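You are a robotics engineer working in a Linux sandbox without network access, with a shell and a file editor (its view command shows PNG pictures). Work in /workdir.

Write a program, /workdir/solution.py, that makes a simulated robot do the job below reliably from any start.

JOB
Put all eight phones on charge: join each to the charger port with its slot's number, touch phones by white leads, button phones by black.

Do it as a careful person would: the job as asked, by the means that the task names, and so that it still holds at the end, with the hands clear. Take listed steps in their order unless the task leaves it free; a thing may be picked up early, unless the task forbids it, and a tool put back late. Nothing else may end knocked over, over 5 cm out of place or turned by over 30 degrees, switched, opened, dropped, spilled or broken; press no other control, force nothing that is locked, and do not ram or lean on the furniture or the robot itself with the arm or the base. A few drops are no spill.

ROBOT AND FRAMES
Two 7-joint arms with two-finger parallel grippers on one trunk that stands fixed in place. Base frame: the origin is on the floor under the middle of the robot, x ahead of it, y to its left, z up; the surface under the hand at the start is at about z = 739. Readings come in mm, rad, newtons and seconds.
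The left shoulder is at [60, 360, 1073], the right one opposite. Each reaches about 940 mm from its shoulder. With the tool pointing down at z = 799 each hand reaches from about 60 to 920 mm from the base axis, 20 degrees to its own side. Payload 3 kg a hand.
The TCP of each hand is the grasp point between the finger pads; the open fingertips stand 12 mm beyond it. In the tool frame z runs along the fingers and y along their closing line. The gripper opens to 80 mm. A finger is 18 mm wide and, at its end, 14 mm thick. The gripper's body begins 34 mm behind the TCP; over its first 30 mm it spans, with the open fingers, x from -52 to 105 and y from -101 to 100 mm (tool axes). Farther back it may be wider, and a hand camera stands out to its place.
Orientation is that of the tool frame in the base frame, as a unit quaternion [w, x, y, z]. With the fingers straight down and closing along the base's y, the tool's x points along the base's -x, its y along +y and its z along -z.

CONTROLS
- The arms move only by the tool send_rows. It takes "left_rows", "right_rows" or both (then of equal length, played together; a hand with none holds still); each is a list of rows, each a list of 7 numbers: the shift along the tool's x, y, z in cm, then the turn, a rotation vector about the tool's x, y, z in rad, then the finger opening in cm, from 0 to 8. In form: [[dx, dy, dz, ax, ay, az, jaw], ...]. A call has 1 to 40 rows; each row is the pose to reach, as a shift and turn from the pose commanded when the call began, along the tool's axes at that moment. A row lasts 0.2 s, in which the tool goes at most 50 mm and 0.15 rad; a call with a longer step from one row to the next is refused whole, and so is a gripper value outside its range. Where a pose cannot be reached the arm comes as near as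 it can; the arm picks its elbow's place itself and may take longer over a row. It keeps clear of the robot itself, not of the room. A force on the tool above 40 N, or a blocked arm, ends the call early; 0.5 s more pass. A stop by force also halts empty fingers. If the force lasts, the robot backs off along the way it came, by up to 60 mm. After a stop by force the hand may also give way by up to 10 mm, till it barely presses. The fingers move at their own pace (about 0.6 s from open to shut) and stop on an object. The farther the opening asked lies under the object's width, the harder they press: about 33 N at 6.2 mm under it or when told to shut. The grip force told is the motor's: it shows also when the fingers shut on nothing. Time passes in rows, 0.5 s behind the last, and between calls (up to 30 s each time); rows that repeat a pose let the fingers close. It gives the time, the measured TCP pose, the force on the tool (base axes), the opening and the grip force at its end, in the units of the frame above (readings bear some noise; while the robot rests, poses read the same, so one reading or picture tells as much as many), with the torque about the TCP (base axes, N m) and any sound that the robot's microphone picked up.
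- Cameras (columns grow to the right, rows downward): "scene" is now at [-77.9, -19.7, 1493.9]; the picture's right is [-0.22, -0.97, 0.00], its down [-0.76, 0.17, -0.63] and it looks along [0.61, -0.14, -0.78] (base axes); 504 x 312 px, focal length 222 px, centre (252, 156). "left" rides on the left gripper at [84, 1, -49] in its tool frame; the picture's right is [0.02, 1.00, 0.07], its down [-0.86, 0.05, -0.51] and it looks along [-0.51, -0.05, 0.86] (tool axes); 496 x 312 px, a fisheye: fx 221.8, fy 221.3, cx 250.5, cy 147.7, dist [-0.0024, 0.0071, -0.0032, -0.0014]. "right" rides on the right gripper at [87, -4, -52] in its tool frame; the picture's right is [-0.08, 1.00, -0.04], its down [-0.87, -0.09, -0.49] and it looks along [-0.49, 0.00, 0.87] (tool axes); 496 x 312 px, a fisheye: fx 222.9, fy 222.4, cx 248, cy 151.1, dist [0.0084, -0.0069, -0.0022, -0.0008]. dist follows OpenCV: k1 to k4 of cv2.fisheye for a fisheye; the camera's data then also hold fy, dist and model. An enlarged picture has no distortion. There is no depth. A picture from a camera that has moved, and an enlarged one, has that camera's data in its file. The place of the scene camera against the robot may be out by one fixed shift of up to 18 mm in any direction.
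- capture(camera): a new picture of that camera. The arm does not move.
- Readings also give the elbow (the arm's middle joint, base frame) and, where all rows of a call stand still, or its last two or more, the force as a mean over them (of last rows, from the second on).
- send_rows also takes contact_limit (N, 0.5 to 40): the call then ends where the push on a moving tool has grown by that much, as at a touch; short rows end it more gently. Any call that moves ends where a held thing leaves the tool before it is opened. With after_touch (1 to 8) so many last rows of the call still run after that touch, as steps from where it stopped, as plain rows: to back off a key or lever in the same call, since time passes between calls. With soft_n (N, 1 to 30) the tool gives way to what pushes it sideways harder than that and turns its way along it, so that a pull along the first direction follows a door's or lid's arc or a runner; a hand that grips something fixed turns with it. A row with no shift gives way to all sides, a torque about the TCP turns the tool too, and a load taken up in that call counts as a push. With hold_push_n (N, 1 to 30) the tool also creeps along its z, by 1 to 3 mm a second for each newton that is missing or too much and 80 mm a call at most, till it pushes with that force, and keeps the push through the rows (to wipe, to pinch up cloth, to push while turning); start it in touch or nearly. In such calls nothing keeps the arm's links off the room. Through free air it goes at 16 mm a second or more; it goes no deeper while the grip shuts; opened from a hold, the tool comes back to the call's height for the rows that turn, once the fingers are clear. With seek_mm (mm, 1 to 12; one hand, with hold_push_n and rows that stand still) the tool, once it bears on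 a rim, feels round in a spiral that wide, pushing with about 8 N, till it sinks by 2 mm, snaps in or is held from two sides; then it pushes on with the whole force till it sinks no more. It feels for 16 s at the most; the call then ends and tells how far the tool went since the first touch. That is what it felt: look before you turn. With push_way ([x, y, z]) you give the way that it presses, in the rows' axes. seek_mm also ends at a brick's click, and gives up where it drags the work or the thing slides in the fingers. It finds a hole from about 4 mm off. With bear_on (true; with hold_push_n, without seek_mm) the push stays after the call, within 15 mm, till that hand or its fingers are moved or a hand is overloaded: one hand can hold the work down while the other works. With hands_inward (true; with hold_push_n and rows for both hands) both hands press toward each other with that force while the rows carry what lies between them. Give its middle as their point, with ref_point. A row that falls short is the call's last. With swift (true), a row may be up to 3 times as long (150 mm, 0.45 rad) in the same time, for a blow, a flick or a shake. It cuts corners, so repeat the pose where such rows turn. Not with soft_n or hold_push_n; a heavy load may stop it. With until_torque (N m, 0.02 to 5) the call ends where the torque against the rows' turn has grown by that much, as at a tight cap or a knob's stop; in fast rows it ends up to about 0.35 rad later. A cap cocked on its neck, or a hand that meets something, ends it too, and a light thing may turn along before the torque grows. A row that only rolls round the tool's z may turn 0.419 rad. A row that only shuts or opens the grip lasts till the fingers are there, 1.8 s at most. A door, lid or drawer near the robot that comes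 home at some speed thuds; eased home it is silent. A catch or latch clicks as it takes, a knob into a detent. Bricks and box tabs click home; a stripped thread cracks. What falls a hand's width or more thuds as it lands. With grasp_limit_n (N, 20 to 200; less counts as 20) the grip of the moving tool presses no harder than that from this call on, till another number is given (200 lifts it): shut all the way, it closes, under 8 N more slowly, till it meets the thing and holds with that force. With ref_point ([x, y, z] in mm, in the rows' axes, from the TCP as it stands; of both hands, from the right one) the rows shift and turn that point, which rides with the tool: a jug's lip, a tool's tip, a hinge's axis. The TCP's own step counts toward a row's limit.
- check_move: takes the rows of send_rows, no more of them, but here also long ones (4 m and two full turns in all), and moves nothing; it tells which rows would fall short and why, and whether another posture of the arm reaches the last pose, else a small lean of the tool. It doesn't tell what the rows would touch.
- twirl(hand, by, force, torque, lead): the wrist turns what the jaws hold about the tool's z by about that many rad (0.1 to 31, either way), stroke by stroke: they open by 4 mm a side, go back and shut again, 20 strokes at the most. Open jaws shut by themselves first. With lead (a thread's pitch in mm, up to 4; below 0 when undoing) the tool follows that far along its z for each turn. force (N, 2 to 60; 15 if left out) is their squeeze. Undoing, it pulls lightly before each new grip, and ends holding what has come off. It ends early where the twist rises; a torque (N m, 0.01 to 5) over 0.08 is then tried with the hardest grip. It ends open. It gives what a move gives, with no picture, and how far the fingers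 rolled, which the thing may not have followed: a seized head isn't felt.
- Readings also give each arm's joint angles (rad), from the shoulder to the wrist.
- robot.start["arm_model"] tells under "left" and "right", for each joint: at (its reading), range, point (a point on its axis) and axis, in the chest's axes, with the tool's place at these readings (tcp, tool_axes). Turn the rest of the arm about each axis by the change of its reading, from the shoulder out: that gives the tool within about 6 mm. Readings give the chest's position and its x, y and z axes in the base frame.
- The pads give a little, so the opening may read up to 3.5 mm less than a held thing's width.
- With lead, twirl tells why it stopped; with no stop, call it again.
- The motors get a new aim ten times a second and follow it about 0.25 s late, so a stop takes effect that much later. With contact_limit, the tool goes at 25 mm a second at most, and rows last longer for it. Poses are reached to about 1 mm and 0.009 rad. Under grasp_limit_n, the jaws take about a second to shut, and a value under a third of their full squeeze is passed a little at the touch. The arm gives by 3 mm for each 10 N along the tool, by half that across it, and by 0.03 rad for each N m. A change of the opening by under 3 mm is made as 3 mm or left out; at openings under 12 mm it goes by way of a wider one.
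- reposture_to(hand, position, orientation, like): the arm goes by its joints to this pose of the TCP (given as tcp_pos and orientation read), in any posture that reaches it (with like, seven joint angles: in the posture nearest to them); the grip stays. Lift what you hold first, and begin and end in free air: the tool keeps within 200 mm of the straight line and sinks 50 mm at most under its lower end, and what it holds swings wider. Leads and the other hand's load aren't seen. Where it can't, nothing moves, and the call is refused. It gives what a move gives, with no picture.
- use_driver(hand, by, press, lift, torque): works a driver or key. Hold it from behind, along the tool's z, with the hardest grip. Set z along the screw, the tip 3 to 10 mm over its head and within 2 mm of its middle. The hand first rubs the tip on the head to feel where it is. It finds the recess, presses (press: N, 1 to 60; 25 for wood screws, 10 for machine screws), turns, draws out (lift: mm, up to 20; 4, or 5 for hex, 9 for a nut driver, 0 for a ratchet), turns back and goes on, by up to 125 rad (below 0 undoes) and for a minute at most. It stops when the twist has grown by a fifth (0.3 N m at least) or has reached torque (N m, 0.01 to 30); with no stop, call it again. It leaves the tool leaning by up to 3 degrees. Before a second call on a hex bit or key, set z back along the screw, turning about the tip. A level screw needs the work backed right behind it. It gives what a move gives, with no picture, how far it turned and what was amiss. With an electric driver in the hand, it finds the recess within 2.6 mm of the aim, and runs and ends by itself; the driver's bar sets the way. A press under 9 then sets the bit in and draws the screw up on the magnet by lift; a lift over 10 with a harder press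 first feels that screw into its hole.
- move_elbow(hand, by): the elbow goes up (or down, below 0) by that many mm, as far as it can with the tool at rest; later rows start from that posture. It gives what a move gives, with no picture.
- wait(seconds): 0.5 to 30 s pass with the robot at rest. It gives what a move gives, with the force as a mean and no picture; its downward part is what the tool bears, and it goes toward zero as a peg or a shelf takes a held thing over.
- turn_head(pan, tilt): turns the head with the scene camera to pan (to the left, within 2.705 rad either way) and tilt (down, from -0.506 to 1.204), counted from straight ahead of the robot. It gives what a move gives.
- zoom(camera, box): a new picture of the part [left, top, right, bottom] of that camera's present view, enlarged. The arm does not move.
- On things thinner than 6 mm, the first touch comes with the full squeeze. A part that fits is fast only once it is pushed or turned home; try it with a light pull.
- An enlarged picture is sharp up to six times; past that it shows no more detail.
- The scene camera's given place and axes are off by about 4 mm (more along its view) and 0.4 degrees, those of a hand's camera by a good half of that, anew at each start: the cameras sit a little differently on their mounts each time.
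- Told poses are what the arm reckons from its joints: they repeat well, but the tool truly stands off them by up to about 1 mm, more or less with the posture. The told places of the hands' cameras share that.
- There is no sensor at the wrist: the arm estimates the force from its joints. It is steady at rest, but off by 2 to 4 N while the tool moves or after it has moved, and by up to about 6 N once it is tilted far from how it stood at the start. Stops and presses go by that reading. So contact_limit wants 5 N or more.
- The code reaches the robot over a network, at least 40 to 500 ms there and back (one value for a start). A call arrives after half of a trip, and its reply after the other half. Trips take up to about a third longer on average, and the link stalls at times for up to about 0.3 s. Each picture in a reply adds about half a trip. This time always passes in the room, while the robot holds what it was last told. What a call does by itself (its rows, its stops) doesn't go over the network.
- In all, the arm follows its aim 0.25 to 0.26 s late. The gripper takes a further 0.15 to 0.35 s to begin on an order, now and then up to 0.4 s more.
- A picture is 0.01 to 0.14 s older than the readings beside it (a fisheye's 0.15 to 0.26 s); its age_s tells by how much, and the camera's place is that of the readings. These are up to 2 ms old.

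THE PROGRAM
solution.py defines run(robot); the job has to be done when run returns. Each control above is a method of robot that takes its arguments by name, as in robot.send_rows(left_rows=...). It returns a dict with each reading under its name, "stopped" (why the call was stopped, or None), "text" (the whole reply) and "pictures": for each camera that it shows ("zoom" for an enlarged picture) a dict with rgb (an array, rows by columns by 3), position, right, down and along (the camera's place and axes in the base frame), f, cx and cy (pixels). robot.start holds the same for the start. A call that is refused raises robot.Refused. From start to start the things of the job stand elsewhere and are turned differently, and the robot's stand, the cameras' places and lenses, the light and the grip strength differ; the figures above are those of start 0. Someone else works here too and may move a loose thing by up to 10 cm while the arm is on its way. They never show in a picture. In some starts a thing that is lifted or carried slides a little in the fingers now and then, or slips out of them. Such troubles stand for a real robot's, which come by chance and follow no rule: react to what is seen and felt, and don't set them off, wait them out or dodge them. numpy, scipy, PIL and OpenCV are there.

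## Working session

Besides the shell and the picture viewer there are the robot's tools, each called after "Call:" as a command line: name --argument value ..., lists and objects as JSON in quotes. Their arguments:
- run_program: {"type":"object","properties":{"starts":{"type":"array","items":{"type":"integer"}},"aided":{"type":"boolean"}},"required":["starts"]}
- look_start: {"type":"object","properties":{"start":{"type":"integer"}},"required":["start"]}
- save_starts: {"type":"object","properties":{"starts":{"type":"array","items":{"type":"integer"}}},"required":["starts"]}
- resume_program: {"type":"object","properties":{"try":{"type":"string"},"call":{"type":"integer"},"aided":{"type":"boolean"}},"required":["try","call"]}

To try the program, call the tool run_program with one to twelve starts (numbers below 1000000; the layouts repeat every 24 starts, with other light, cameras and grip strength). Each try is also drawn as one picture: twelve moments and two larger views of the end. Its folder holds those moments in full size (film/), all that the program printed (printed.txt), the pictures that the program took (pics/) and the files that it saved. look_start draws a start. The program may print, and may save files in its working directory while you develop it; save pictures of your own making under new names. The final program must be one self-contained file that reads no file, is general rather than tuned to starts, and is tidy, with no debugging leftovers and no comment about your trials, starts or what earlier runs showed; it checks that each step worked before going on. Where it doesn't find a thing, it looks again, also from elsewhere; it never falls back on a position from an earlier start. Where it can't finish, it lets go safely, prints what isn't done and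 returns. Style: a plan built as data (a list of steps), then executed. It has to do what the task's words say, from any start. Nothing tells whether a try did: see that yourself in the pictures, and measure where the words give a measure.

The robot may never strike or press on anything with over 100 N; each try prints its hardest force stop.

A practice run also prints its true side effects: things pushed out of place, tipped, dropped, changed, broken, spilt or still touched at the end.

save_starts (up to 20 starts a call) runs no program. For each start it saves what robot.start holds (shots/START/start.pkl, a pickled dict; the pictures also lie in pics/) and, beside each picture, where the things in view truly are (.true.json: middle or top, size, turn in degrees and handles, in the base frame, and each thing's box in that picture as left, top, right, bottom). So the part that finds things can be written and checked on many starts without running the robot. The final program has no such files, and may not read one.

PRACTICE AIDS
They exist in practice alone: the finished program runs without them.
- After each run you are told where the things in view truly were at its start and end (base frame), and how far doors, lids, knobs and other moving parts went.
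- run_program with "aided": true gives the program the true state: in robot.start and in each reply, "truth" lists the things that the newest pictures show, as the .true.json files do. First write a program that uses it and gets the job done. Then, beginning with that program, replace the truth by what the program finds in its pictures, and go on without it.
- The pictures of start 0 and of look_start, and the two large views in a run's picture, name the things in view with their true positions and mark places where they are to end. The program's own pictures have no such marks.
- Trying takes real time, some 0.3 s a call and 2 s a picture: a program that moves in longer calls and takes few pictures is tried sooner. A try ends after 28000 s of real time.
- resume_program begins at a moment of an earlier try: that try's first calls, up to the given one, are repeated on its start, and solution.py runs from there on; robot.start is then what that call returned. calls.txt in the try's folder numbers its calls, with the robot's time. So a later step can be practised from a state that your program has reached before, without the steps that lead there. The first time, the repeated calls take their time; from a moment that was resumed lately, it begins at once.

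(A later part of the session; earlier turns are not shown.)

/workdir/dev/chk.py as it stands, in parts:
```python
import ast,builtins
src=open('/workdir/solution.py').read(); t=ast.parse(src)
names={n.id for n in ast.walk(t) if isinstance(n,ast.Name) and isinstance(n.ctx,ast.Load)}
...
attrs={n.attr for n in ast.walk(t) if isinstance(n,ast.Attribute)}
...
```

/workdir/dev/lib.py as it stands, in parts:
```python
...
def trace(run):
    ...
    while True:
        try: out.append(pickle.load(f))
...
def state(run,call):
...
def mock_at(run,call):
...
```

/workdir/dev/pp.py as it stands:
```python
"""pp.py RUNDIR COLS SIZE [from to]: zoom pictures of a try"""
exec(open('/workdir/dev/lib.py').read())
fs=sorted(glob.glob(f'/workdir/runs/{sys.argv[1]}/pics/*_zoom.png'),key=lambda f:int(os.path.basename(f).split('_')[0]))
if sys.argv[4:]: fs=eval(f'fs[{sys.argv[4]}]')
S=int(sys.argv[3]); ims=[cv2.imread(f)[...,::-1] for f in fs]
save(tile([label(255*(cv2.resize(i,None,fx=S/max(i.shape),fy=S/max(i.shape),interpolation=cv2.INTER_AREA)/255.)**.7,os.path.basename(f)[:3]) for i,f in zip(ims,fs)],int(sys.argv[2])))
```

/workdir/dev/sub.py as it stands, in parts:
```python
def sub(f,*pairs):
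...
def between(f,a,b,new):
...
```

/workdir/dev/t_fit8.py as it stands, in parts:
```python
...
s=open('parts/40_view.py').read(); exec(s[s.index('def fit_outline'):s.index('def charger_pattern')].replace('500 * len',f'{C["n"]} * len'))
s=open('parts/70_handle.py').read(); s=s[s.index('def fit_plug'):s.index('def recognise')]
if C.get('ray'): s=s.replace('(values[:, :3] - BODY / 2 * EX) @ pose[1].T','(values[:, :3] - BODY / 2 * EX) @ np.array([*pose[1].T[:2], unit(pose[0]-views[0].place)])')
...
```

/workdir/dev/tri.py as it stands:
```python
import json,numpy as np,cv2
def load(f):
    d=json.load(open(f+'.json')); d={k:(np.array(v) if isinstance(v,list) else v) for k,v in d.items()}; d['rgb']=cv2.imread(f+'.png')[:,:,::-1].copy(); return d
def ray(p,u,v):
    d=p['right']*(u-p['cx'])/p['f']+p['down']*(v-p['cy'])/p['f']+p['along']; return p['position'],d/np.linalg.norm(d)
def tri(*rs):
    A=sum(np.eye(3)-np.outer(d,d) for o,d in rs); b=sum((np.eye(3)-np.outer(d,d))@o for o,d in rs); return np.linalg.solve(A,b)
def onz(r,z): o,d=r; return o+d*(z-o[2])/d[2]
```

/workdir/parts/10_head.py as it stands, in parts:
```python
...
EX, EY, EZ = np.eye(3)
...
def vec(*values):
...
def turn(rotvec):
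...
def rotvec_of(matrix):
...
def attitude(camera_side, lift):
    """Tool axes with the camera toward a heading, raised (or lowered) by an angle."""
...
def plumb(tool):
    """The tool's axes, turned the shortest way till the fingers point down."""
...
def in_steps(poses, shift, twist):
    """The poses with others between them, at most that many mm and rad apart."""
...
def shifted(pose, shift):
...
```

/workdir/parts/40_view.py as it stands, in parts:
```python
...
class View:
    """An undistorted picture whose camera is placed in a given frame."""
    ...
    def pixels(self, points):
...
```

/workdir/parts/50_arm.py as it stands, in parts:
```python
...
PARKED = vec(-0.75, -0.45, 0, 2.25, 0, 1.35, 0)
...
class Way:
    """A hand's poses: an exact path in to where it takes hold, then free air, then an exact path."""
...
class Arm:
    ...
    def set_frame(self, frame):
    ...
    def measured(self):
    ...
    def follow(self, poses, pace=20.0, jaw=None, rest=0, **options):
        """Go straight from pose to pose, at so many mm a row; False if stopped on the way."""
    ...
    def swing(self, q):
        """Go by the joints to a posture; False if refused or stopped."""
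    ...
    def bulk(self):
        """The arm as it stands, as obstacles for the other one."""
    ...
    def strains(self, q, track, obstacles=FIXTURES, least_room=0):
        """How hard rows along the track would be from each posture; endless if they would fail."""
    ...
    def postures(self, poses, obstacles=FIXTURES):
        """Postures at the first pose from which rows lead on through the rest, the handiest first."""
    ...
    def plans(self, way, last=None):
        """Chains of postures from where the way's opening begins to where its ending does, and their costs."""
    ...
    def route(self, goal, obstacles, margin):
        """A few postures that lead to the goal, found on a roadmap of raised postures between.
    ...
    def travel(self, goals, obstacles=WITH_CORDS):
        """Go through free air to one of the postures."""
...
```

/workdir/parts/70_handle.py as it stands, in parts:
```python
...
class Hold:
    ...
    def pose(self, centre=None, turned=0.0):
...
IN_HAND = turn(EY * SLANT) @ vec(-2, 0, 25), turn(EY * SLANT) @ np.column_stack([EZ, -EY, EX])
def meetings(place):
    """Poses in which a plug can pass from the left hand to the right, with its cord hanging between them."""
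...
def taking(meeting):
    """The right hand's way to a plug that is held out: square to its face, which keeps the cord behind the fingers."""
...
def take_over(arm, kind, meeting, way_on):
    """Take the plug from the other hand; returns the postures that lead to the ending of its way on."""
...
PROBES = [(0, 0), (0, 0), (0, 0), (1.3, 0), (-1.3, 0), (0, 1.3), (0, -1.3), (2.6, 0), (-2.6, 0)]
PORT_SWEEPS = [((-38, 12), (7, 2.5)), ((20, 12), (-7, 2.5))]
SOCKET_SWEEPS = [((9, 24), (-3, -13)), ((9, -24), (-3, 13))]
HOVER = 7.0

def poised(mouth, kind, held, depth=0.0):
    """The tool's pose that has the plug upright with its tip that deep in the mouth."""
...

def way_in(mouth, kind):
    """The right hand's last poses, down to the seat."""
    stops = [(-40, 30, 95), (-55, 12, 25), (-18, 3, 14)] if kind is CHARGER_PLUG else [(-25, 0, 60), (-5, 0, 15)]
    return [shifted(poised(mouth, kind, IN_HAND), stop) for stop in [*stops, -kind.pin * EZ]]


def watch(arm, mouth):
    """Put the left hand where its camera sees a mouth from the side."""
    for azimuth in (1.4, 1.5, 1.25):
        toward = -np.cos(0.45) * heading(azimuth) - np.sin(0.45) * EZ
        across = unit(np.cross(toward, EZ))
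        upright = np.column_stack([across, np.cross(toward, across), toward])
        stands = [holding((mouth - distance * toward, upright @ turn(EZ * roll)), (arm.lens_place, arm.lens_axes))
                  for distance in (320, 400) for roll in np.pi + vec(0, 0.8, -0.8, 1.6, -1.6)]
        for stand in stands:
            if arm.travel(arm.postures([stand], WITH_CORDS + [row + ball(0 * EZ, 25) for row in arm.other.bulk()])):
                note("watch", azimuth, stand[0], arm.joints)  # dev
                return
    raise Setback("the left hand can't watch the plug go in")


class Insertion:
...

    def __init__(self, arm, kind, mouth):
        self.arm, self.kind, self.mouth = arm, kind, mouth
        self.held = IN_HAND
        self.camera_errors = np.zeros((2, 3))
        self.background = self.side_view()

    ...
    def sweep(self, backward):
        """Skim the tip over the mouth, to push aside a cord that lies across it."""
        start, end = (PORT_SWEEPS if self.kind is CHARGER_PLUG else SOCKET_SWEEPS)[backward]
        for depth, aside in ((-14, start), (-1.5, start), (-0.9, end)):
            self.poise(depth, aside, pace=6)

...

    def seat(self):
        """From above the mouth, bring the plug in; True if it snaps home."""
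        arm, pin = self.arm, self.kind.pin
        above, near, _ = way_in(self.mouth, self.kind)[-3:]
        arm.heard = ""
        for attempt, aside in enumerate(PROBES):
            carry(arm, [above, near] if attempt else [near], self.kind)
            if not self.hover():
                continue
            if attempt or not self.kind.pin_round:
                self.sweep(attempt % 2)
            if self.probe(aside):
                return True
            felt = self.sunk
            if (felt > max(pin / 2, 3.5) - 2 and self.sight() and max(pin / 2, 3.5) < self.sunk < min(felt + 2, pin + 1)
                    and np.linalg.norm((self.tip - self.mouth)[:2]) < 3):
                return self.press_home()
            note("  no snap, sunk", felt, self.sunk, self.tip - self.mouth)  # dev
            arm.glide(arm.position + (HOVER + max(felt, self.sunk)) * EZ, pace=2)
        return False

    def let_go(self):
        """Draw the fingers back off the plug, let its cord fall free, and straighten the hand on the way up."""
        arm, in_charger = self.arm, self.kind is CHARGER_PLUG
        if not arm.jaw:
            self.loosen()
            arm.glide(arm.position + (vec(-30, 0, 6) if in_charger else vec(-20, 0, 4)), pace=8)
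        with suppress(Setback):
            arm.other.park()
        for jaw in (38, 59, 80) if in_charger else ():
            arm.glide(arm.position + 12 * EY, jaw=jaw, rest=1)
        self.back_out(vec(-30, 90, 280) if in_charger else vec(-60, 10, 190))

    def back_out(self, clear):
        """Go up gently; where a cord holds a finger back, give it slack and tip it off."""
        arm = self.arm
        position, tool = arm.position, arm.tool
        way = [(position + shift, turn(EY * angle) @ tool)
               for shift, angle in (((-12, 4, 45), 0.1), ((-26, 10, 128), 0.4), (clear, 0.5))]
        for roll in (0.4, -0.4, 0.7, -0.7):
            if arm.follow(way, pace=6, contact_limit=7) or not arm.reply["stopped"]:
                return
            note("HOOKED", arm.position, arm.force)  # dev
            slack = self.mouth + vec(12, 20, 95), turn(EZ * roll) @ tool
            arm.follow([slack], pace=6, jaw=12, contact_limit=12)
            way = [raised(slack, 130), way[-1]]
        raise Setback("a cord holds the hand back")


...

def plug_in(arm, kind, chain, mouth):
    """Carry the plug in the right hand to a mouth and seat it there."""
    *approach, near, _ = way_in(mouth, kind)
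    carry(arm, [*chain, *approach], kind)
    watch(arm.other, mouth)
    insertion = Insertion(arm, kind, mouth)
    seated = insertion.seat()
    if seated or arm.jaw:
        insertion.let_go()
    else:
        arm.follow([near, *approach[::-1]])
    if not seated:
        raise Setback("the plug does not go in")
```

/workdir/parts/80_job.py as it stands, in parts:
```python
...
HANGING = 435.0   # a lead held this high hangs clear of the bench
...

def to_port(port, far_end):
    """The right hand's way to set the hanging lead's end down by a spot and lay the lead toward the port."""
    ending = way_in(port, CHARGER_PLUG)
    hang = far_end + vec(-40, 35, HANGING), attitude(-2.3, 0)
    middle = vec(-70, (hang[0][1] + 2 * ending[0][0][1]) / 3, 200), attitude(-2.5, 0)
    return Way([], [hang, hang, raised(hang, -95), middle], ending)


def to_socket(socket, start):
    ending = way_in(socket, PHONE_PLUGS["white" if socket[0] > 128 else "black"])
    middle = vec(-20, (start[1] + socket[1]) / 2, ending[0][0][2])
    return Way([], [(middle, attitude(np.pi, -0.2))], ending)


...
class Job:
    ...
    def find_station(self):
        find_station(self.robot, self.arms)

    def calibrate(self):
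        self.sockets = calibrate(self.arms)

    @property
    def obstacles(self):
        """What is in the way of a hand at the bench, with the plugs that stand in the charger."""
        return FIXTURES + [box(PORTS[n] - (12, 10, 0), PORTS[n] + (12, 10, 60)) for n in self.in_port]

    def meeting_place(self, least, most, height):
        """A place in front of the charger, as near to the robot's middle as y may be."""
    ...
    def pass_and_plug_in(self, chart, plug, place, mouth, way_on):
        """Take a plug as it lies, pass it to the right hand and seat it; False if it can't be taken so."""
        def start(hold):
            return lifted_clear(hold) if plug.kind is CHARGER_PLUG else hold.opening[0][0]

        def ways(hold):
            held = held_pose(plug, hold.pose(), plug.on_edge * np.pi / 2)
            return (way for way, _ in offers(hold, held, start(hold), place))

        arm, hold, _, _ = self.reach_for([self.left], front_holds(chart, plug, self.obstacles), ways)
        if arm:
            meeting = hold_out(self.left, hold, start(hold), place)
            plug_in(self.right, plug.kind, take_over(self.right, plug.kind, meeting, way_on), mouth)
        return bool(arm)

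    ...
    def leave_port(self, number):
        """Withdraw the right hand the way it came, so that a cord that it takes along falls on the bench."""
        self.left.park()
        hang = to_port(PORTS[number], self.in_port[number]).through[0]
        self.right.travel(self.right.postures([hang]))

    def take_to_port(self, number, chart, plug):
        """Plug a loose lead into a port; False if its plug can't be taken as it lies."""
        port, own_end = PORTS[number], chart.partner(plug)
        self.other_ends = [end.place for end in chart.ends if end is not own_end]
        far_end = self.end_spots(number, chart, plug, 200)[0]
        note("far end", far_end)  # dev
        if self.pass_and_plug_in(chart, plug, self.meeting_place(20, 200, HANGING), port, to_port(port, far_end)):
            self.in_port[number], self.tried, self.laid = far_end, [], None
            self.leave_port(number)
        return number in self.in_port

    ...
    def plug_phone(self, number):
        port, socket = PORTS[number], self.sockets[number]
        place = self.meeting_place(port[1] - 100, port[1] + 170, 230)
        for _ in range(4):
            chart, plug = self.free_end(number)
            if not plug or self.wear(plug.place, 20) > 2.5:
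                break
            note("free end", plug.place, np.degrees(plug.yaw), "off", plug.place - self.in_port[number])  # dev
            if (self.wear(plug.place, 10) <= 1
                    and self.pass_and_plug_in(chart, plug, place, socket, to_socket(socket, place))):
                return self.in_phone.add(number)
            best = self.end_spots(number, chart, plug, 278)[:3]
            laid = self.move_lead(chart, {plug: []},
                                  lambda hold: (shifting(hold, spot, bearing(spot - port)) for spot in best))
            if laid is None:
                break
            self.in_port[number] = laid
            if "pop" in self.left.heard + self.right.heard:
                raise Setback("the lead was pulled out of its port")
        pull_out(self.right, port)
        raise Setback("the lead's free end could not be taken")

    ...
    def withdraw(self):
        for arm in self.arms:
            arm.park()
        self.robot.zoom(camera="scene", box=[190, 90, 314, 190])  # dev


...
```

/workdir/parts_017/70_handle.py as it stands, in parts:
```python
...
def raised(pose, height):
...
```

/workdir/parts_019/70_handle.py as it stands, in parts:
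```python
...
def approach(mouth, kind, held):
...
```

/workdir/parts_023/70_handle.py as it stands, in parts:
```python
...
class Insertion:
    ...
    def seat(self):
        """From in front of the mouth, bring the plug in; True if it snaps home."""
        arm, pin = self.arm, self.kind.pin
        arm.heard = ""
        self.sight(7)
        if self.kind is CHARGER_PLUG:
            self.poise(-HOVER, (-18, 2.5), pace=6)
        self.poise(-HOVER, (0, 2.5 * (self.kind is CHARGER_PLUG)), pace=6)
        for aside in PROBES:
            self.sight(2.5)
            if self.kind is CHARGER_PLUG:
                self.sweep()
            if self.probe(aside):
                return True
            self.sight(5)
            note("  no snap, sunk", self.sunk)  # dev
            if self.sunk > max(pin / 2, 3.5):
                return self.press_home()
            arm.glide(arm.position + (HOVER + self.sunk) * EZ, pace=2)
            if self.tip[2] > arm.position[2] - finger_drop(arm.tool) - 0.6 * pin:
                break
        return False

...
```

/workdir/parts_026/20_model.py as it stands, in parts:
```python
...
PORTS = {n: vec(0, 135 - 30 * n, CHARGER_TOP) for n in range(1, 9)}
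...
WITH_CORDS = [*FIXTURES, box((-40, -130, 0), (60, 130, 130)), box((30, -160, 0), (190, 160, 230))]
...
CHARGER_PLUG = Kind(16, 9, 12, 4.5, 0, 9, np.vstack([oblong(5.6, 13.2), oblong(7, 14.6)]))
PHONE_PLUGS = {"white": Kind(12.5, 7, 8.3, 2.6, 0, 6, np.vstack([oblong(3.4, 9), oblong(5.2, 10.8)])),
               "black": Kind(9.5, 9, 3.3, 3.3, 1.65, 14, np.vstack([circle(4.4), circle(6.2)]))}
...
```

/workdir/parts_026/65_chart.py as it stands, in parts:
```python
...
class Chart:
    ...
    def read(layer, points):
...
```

Call:
resume_program --try "026_start42" --call 980

```text
start 42: the program ran to its end; ended at 1324 s after 16 calls; force stops 0; side effects: none; picture: runs/030_start42/film.png
truly, at the start (base frame, mm): charging lead middle [626.0, 144.0, 749.0]; charger plug middle [586.0, 41.0, 751.0], turned 170.0 degrees; phone plug middle [628.0, 35.0, 751.0], turned 170.0 degrees; charging lead middle [780.0, 41.0, 749.0]; charging lead middle [551.0, -495.0, 750.0]; charger plug middle [559.0, -379.0, 751.0], turned -13.0 degrees; phone plug middle [600.0, -403.0, 751.0], turned -8.0 degrees; charging lead middle [716.0, -438.0, 749.0]; charging lead middle [462.0, 158.0, 749.0]; charger plug middle [412.0, 59.0, 751.0], turned 164.0 degrees; phone plug middle [451.0, 45.0, 752.0], turned 164.0 degrees; charging lead middle [470.0, 60.0, 749.0]; charger plug middle [425.0, -42.0, 751.0], turned -164.0 degrees; phone plug middle [466.0, -33.0, 751.0], turned -164.0 degrees; charging lead middle [343.0, -453.0, 749.0]; charger plug middle [372.0, -346.0, 751.0], turned -26.0 degrees
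truly, at the end (base frame, mm): charging lead middle [564.0, -78.0, 833.0]; charger plug middle [533.0, -163.0, 789.0], turned -93.0 degrees; phone plug middle [506.0, 8.0, 754.0], turned -111.0 degrees; charging lead middle [780.0, 41.0, 749.0]; phone plug middle [800.0, -66.0, 751.0], turned -180.0 degrees; charging lead middle [450.0, -630.0, 749.0]; charger plug middle [329.0, -627.0, 751.0], turned 80.0 degrees; phone plug middle [383.0, -535.0, 751.0], turned 49.0 degrees; charging lead middle [716.0, -438.0, 749.0]; charging lead middle [526.0, -309.0, 861.0]; charger plug middle [524.0, -284.0, 789.0], turned -94.0 degrees; phone plug middle [612.0, -316.0, 883.0], turned 84.0 degrees; charging lead middle [586.0, -228.0, 845.0]; charger plug middle [525.0, -254.0, 789.0], turned -94.0 degrees; phone plug middle [620.0, -229.0, 884.0], turned 87.0 degrees; charging lead middle [544.0, -189.0, 844.0]
```

```bash
cd /workdir && python dev/pp.py 030_start42 4 400 1:; cat runs/030_start42/log.txt | cut -c1-150
```

```text
[991 1306s] False [-55.03  67.16 204.72] [ 1.69 -2.69 -3.6 ]
[991 1306s] HOOKED [-55.03  67.16 204.72] [ 1.69 -2.69 -3.6 ]
[993 1311s] True [ 12.  35. 125.] [ 2.52 -0.22 -0.5 ]
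[996 1324s] True [-58.37 139.82 340.62] [0.75 0.75 0.  ]
```

View /workdir/pics/a.png

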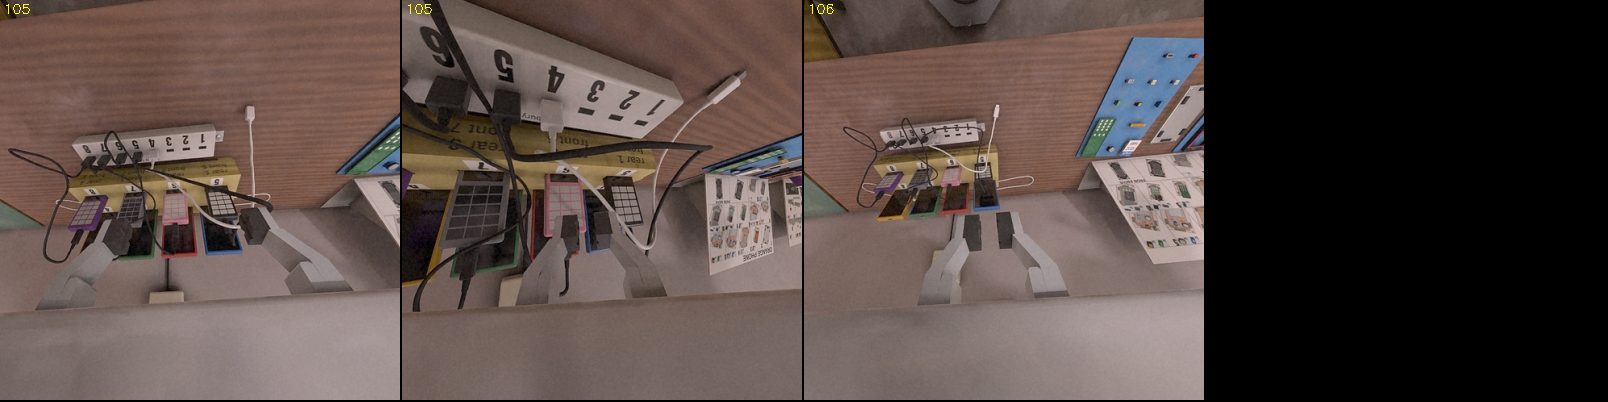

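```bash
cd /workdir && python - <<'E'
exec(open('dev/sub.py').read())
sub('70_handle.py','''        self.back_out(vec(-30, 90, 280) if in_charger else vec(-60, 10, 190))

    def back_out(self, clear):
        """Go up gently; where a cord holds a finger back, give it slack and tip it off."""
''','''        self.back_out(*([(-30, 90, 280), (40, -15, 65)] if in_charger else [(-55, 10, 170), (0, 0, 30)]))

    def back_out(self, clear, slack):
        """Go up gently by one shift; where a cord holds a finger back, tip it off at the other."""
''','''            slack = self.mouth + vec(12, 20, 95), turn(EZ * roll) @ tool
            arm.follow([slack], pace=6, jaw=12, contact_limit=12)
            way = [raised(slack, 130), way[-1]]
''','''            tipped = position + slack, turn(EZ * roll) @ tool
            arm.follow([tipped], pace=6, jaw=12, contact_limit=12)
            way = [raised(tipped, 130), way[-1]]
''','for roll in (0.4, -0.4, 0.7, -0.7):','for roll in (0.3, -0.3, 0.5, -0.5):')
E
cat > dev/t_route.py <<'E'
exec(open('/workdir/dev/lib.py').read())
from multiprocessing import Pool
from collections import Counter
note=lambda *a:None
def work(run):
    job=mock_at(run,100); T=[t for t in trace(run) if 'left_tcp_pos' in t[3]]; out=[]; i=5; t0=time.time()
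    while i<min(len(T),1100):
        t=T[i]
        if t[1]!='reposture_to': i+=1; continue
        h=t[2]['hand']; j=i
        while j+1<len(T) and T[j+1][1]=='reposture_to' and T[j+1][2]['hand']==h and T[j+1][0]==T[j][0]+1: j+=1
        if T[i-1][3][h+'_finger_force']<10 and t[0]>45:
            for a in job.arms: a.reply=T[i-1][3]; a.position,a.tool=a.measured()
            arm=getattr(job,h); goal=np.array(T[j][2]['like'])
            for k,m in enumerate((20,20,12,5,0,None)):
                if m is None or (r:=arm.route(goal,WITH_CORDS+arm.other.bulk(),m)) is not None: break
            out.append((k,t[0],h[0],arm.position.round(),arm.linkage.pose(goal)[0].round(),0 if m is None else len(r)-(j-i+1)))
        i=j+1
    print(run,len(out),sorted(Counter(o[0] for o in out).items()),'more stops',sum(o[5] for o in out),round(time.time()-t0),[o[1:5] for o in out if o[0]==5],flush=True)
if __name__=='__main__':
    with Pool(2) as p: p.map(work,[f'026_start{s}' for s in sys.argv[1:]])
E
timeout 560 python dev/t_route.py 39 40 42 47 32 45
```

```text
026_start40 119 [(0, 118), (1, 1)] more stops -5 15 []
026_start42 132 [(0, 132)] more stops -5 15 []
026_start47 120 [(0, 119), (1, 1)] more stops -5 31 []
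026_start39 111 [(0, 109), (2, 1), (4, 1)] more stops 1 124 []
026_start32 120 [(0, 118), (1, 2)] more stops -10 73 []
026_start45 130 [(0, 126), (1, 3), (2, 1)] more stops -3 114 []
```

```bash
cd /workdir && cat > dev/t_in.py <<'E'
exec(open('/workdir/dev/lib.py').read())
note=lambda *a:None
job=mock_at('026_start39',100); R=job.right
for x,y,yaw in [(397,-88,3),(385,0,-6),(385,-280,6),(560,10,6),(560,-285,-6)]:
    for a in job.arms: a.set_frame((vec(x,y,739),turn(EZ*np.radians(yaw)))); a.swing(PARKED)
    out=[]
    for n in (8,5,3,1):
        w=way_in(PORTS[n],CHARGER_PLUG); p,t=w[-1]; p=p+vec(-30,37,6)
        sw=[shifted(w[-1],vec(*s,10)) for s in ((-38,12),(20,12))]
        back=[(p+s,turn(EY*a)@t) for s,a in (((0,0,0),0),((-12,4,45),.1),((-26,10,128),.4),((-30,90,280),.5))]
        q=R.postures(w); c=R.strains(q,in_steps(w,40,.25)); c2=R.strains(q,in_steps(w[:-1]+sw+w[-1:]+back,40,.25))
        out.append(f'{n}: {len(q)} {c[:1]} {c2[:1]} {np.isfinite(c2).sum()}')
    print(x,y,*out,sep='  ')
E
python dev/t_in.py
```

```text
397  -88  8: 7 [0.33] [inf] 0  5: 20 [0.2] [inf] 10  3: 14 [0.11] [0.11] 8  1: 11 [0.18] [0.18] 6
385  0  8: 15 [0.23] [0.23] 6  5: 12 [0.1] [0.1] 8  3: 9 [0.06] [inf] 6  1: 0 [] [] 0
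385  -280  8: 0 [] [] 0  5: 0 [] [] 0  3: 1 [1.48] [inf] 0  1: 9 [0.38] [inf] 4
560  10  8: 20 [0.05] [0.05] 15  5: 20 [0.06] [0.06] 14  3: 19 [0.06] [0.07] 14  1: 17 [0.07] [0.07] 13
560  -285  8: 16 [0.15] [0.15] 10  5: 16 [0.1] [0.1] 12  3: 20 [0.07] [0.07] 16  1: 20 [0.06] [0.06] 12
```

```bash
cd /workdir && python - <<'E'
exec(open('dev/sub.py').read())
between('70_handle.py','def way_in(mouth, kind):','def watch(arm, mouth):','''def way_in(mouth, kind, stops):
    """The right hand's last poses: by some places of the plug's tip beside the mouth, down to the seat."""
    return [shifted(poised(mouth, kind, IN_HAND), stop) for stop in [*stops, -kind.pin * EZ]]


''')
sub('70_handle.py',
'''    def __init__(self, arm, kind, mouth):
        self.arm, self.kind, self.mouth = arm, kind, mouth
        self.held = IN_HAND
''','''    def __init__(self, arm, kind, mouth):
        self.arm, self.kind, self.mouth = arm, kind, mouth
        self.held = IN_HAND
        self.stand_off = (self.tip - mouth)[0]
''',
'''        start, end = (PORT_SWEEPS if self.kind is CHARGER_PLUG else SOCKET_SWEEPS)[backward]
''','''        if self.kind is CHARGER_PLUG:
            start, end = ((20, 12), (-7, 2.5)) if backward else ((max(self.stand_off, -38), 12), (7, 2.5))
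        else:
            start, end = ((9, -24), (-3, 13)) if backward else ((9, 24), (-3, -13))
''',
'''PORT_SWEEPS = [((-38, 12), (7, 2.5)), ((20, 12), (-7, 2.5))]
SOCKET_SWEEPS = [((9, 24), (-3, -13)), ((9, -24), (-3, 13))]
''','',
'''    def seat(self):
        """From above the mouth, bring the plug in; True if it snaps home."""
        arm, pin = self.arm, self.kind.pin
        above, near, _ = way_in(self.mouth, self.kind)[-3:]
''','''    def seat(self, above, near):
        """From a pose above the mouth, by one near it, bring the plug in; True if it snaps home."""
        arm, pin = self.arm, self.kind.pin
''',
'''def plug_in(arm, kind, chain, mouth):''','''def plug_in(arm, kind, chain, ending, mouth):''',
'''    *approach, near, _ = way_in(mouth, kind)
''','''    *approach, near, _ = ending
''',
'insertion.seat()','insertion.seat(approach[-1], near)')
sub('80_job.py',
'''def to_port(port, far_end):
    """The right hand's way to set the hanging lead's end down by a spot and lay the lead toward the port."""
    ending = way_in(port, CHARGER_PLUG)
''','''def to_port(arm, port, far_end):
    """The way to set the hanging lead's end down by a spot and lay the lead toward the port.

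    The hand comes down as far in front as it can, so that all other cords stay behind it.
    """
    for ahead in (55, 42, 30, 18):
        ending = way_in(port, CHARGER_PLUG, [(-18 - 0.4 * ahead, 30, 95), (-ahead, 12, 25), (-18, 3, 14)])
        if np.sum(arm.strains(arm.postures(ending), in_steps(ending, 40, 0.25)) < 0.6) > 3:
            break
    if ahead < 55: note("AHEAD", ahead)  # dev
''',
'''    hang = far_end + vec(-40, 35, HANGING), attitude(-2.3, 0)
    middle''','''    hang = hanging_over(far_end)
    middle''',
'''def to_port(arm''','''def hanging_over(spot):
    return spot + vec(-40, 35, HANGING), attitude(-2.3, 0)


def to_port(arm''',
'''def to_socket(socket, start):
    ending = way_in(socket, PHONE_PLUGS["white" if socket[0] > 128 else "black"])
''','''def to_socket(socket, kind, start):
    ending = way_in(socket, kind, [(-25, 0, 60), (-5, 0, 15)])
''',
'to_socket(socket, place)','to_socket(socket, plug.kind, place)',
'''            plug_in(self.right, plug.kind, take_over(self.right, plug.kind, meeting, way_on), mouth)
''','''            plug_in(self.right, plug.kind, take_over(self.right, plug.kind, meeting, way_on), way_on.ending, mouth)
''',
'''        hang = to_port(PORTS[number], self.in_port[number]).through[0]
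        self.right.travel(self.right.postures([hang]))
''','''        self.right.travel(self.right.postures([hanging_over(self.in_port[number])]))
''',
'''        if self.pass_and_plug_in(chart, plug, self.meeting_place(20, 200, HANGING), port, to_port(port, far_end)):
''','''        way_on = to_port(self.right, port, far_end)
        if self.pass_and_plug_in(chart, plug, self.meeting_place(20, 200, HANGING), port, way_on):
''',
'''        self.sockets = calibrate(self.arms)
''','''        self.sockets = calibrate(self.arms)

    def dev_shots(self):  # dev
        v = View(self.robot.start["pictures"]["scene"], self.left.frame)  # dev
        for p in ((0, 0, 45), (128, 88, 160), (128, -88, 160)): c = v.pixels(vec(*p)).round().astype(int); self.robot.zoom(camera="scene", box=np.r_[c - (42, 26), c + (42, 26)].tolist())  # dev
''',
'''        find_station(self.robot, self.arms)
''','''        find_station(self.robot, self.arms)
        self.dev_shots()  # dev
''',
'''        self.robot.zoom(camera="scene", box=[190, 90, 314, 190])  # dev
''','''        self.dev_shots()  # dev
        self.robot.zoom(camera="scene", box=[190, 90, 314, 190])  # dev
''')
E
python dev/chk.py; cat > dev/t_in.py <<'E'
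exec(open('/workdir/dev/lib.py').read())
job=mock_at('026_start39',100); R=job.right; note=lambda *a:None
for x,y,yaw in [(397,-88,3),(385,0,-6),(385,-280,6),(410,-250,0)]:
    for a in job.arms: a.set_frame((vec(x,y,739),turn(EZ*np.radians(yaw)))); a.swing(PARKED)
    out=[]
    for n in (8,5,3,1):
        w=to_port(R,PORTS[n],vec(-80,PORTS[n][1]+200,0)); q=R.postures(w.ending); c=R.strains(q,in_steps(w.ending,40,.25))
        m=[m for m in meetings(job.meeting_place(20,200,HANGING)) if len(R.postures(taking(m)))][0]; op=taking(m)
        out.append(f'{n}: {w.ending[1][0][0]:.0f} {len(q)} {c[:1]} {R.plans(Way(op,[(m[0],plumb(op[0][1])),*w.through],w.ending))[1][:1]}')
    print(x,y,*out,sep='  ')
E
python dev/t_in.py; python - <<'E'
import glob,json,numpy as np,re
o=[]
for f in glob.glob('/workdir/shots/*/pics/*scene.true.json')+glob.glob('/workdir/shots/*/*scene.true.json'):
    d=json.load(open(f)); d=d if isinstance(d,list) else d.get('things',d)
    for t in d:
        if 'charger' in t.get('name','') and 'plug' not in t['name']: o.append((int(re.findall(r'shots/(\d+)',f)[0]),*np.round(t.get('middle',t.get('top'))[:2])))
print(len(o)); o=np.array(o); print(np.percentile(o[:,1:],[0,5,25,50,75,95,100],axis=0).T if len(o) else '')
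E
```

```text
undefined set() unused {None, 'connect', 'clear_view', 'time', 'L', '__init__', '_', '__getattr__'}
397  -88  8: -57 7 [0.38] [0.71]  5: -57 20 [0.2] [0.48]  3: -57 14 [0.11] [0.78]  1: -57 15 [0.14] [0.87]
385  0  8: -57 12 [0.23] [0.63]  5: -57 10 [0.12] [0.87]  3: -57 9 [0.06] [1.53]  1: -20 6 [0.05] []
385  -280  8: -20 0 [] []  5: -20 0 [] []  3: -20 6 [0.54] [1.13]  1: -44 13 [0.35] [0.74]
410  -250  8: -20 1 [0.95] []  5: -20 2 [0.42] [0.73]  3: -57 5 [0.36] [0.62]  1: -57 8 [0.3] [0.79]
0
```

```bash
cd /workdir && ls shots | tr '\n' ' '; ls shots/0 shots/0/pics; python - <<'E'
exec(open('/workdir/dev/lib.py').read())
o={}
for d in sorted(glob.glob('/workdir/runs/0*_start*')):
    s=int(d.split('start')[-1])
    try:
        f=state(d.split('/')[-1],60)['arms']['left']['frame']
        if f[0][0]: o[s]=(*f[0][:2].round().astype(int).tolist(),round(np.degrees(rotvec_of(f[1])[2])))
    except Exception: pass
print(sorted(o.items()))
E
```

```text
0 1 10 11 12 13 14 15 16 17 18 19 2 20 21 22 23 3 4 5 6 7 8 9 shots/0:
pics
start.pkl

shots/0/pics:
000_left.json
000_left.png
000_left.true.json
000_right.json
000_right.png
000_right.true.json
000_scene.json
000_scene.png
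000_scene.true.json
[(0, (457, -217, -6)), (1, (450, -283, 3)), (2, (462, 4, 7)), (3, (505, -77, -4)), (4, (531, -160, -4)), (5, (427, -154, -6)), (6, (470, -76, -2)), (7, (444, -111, -6)), (8, (463, -41, 1)), (9, (482, -79, 5)), (10, (481, -53, 1)), (11, (532, -70, 6)), (12, (496, -128, -7)), (13, (551, -183, -4)), (14, (561, -134, 0)), (15, (404, -77, 1)), (16, (541, -197, -6)), (17, (424, -105, 4)), (18, (531, -178, -4)), (19, (468, -122, -6)), (20, (415, -110, 1)), (21, (458, -45, 6)), (22, (485, -104, -4)), (23, (531, -165, 3)), (26, (462, 5, 7)), (32, (463, -41, 1)), (38, (461, -84, 0)), (39, (404, -78, 2)), (40, (541, -196, -6)), (41, (425, -106, 5)), (42, (532, -179, -4)), (43, (469, -123, -6)), (44, (464, -57, 1)), (45, (458, -45, 6)), (46, (517, -254, -5)), (47, (525, -64, 3))]
```

```bash
cd /workdir && python dev/mk.py && cp -r parts parts_031 && python dev/chk.py; wc -l parts/*.py solution.py
```

```text
undefined set() unused {None, 'time', 'clear_view', '_', '__getattr__', 'connect', '__init__'}
   138 parts/10_head.py
    48 parts/15_dev.py
    70 parts/20_model.py
    94 parts/30_kin.py
   131 parts/40_view.py
   339 parts/50_arm.py
    94 parts/60_station.py
   193 parts/65_chart.py
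   587 parts/70_handle.py
   387 parts/80_job.py
  2081 solution.py
  4162 total
```

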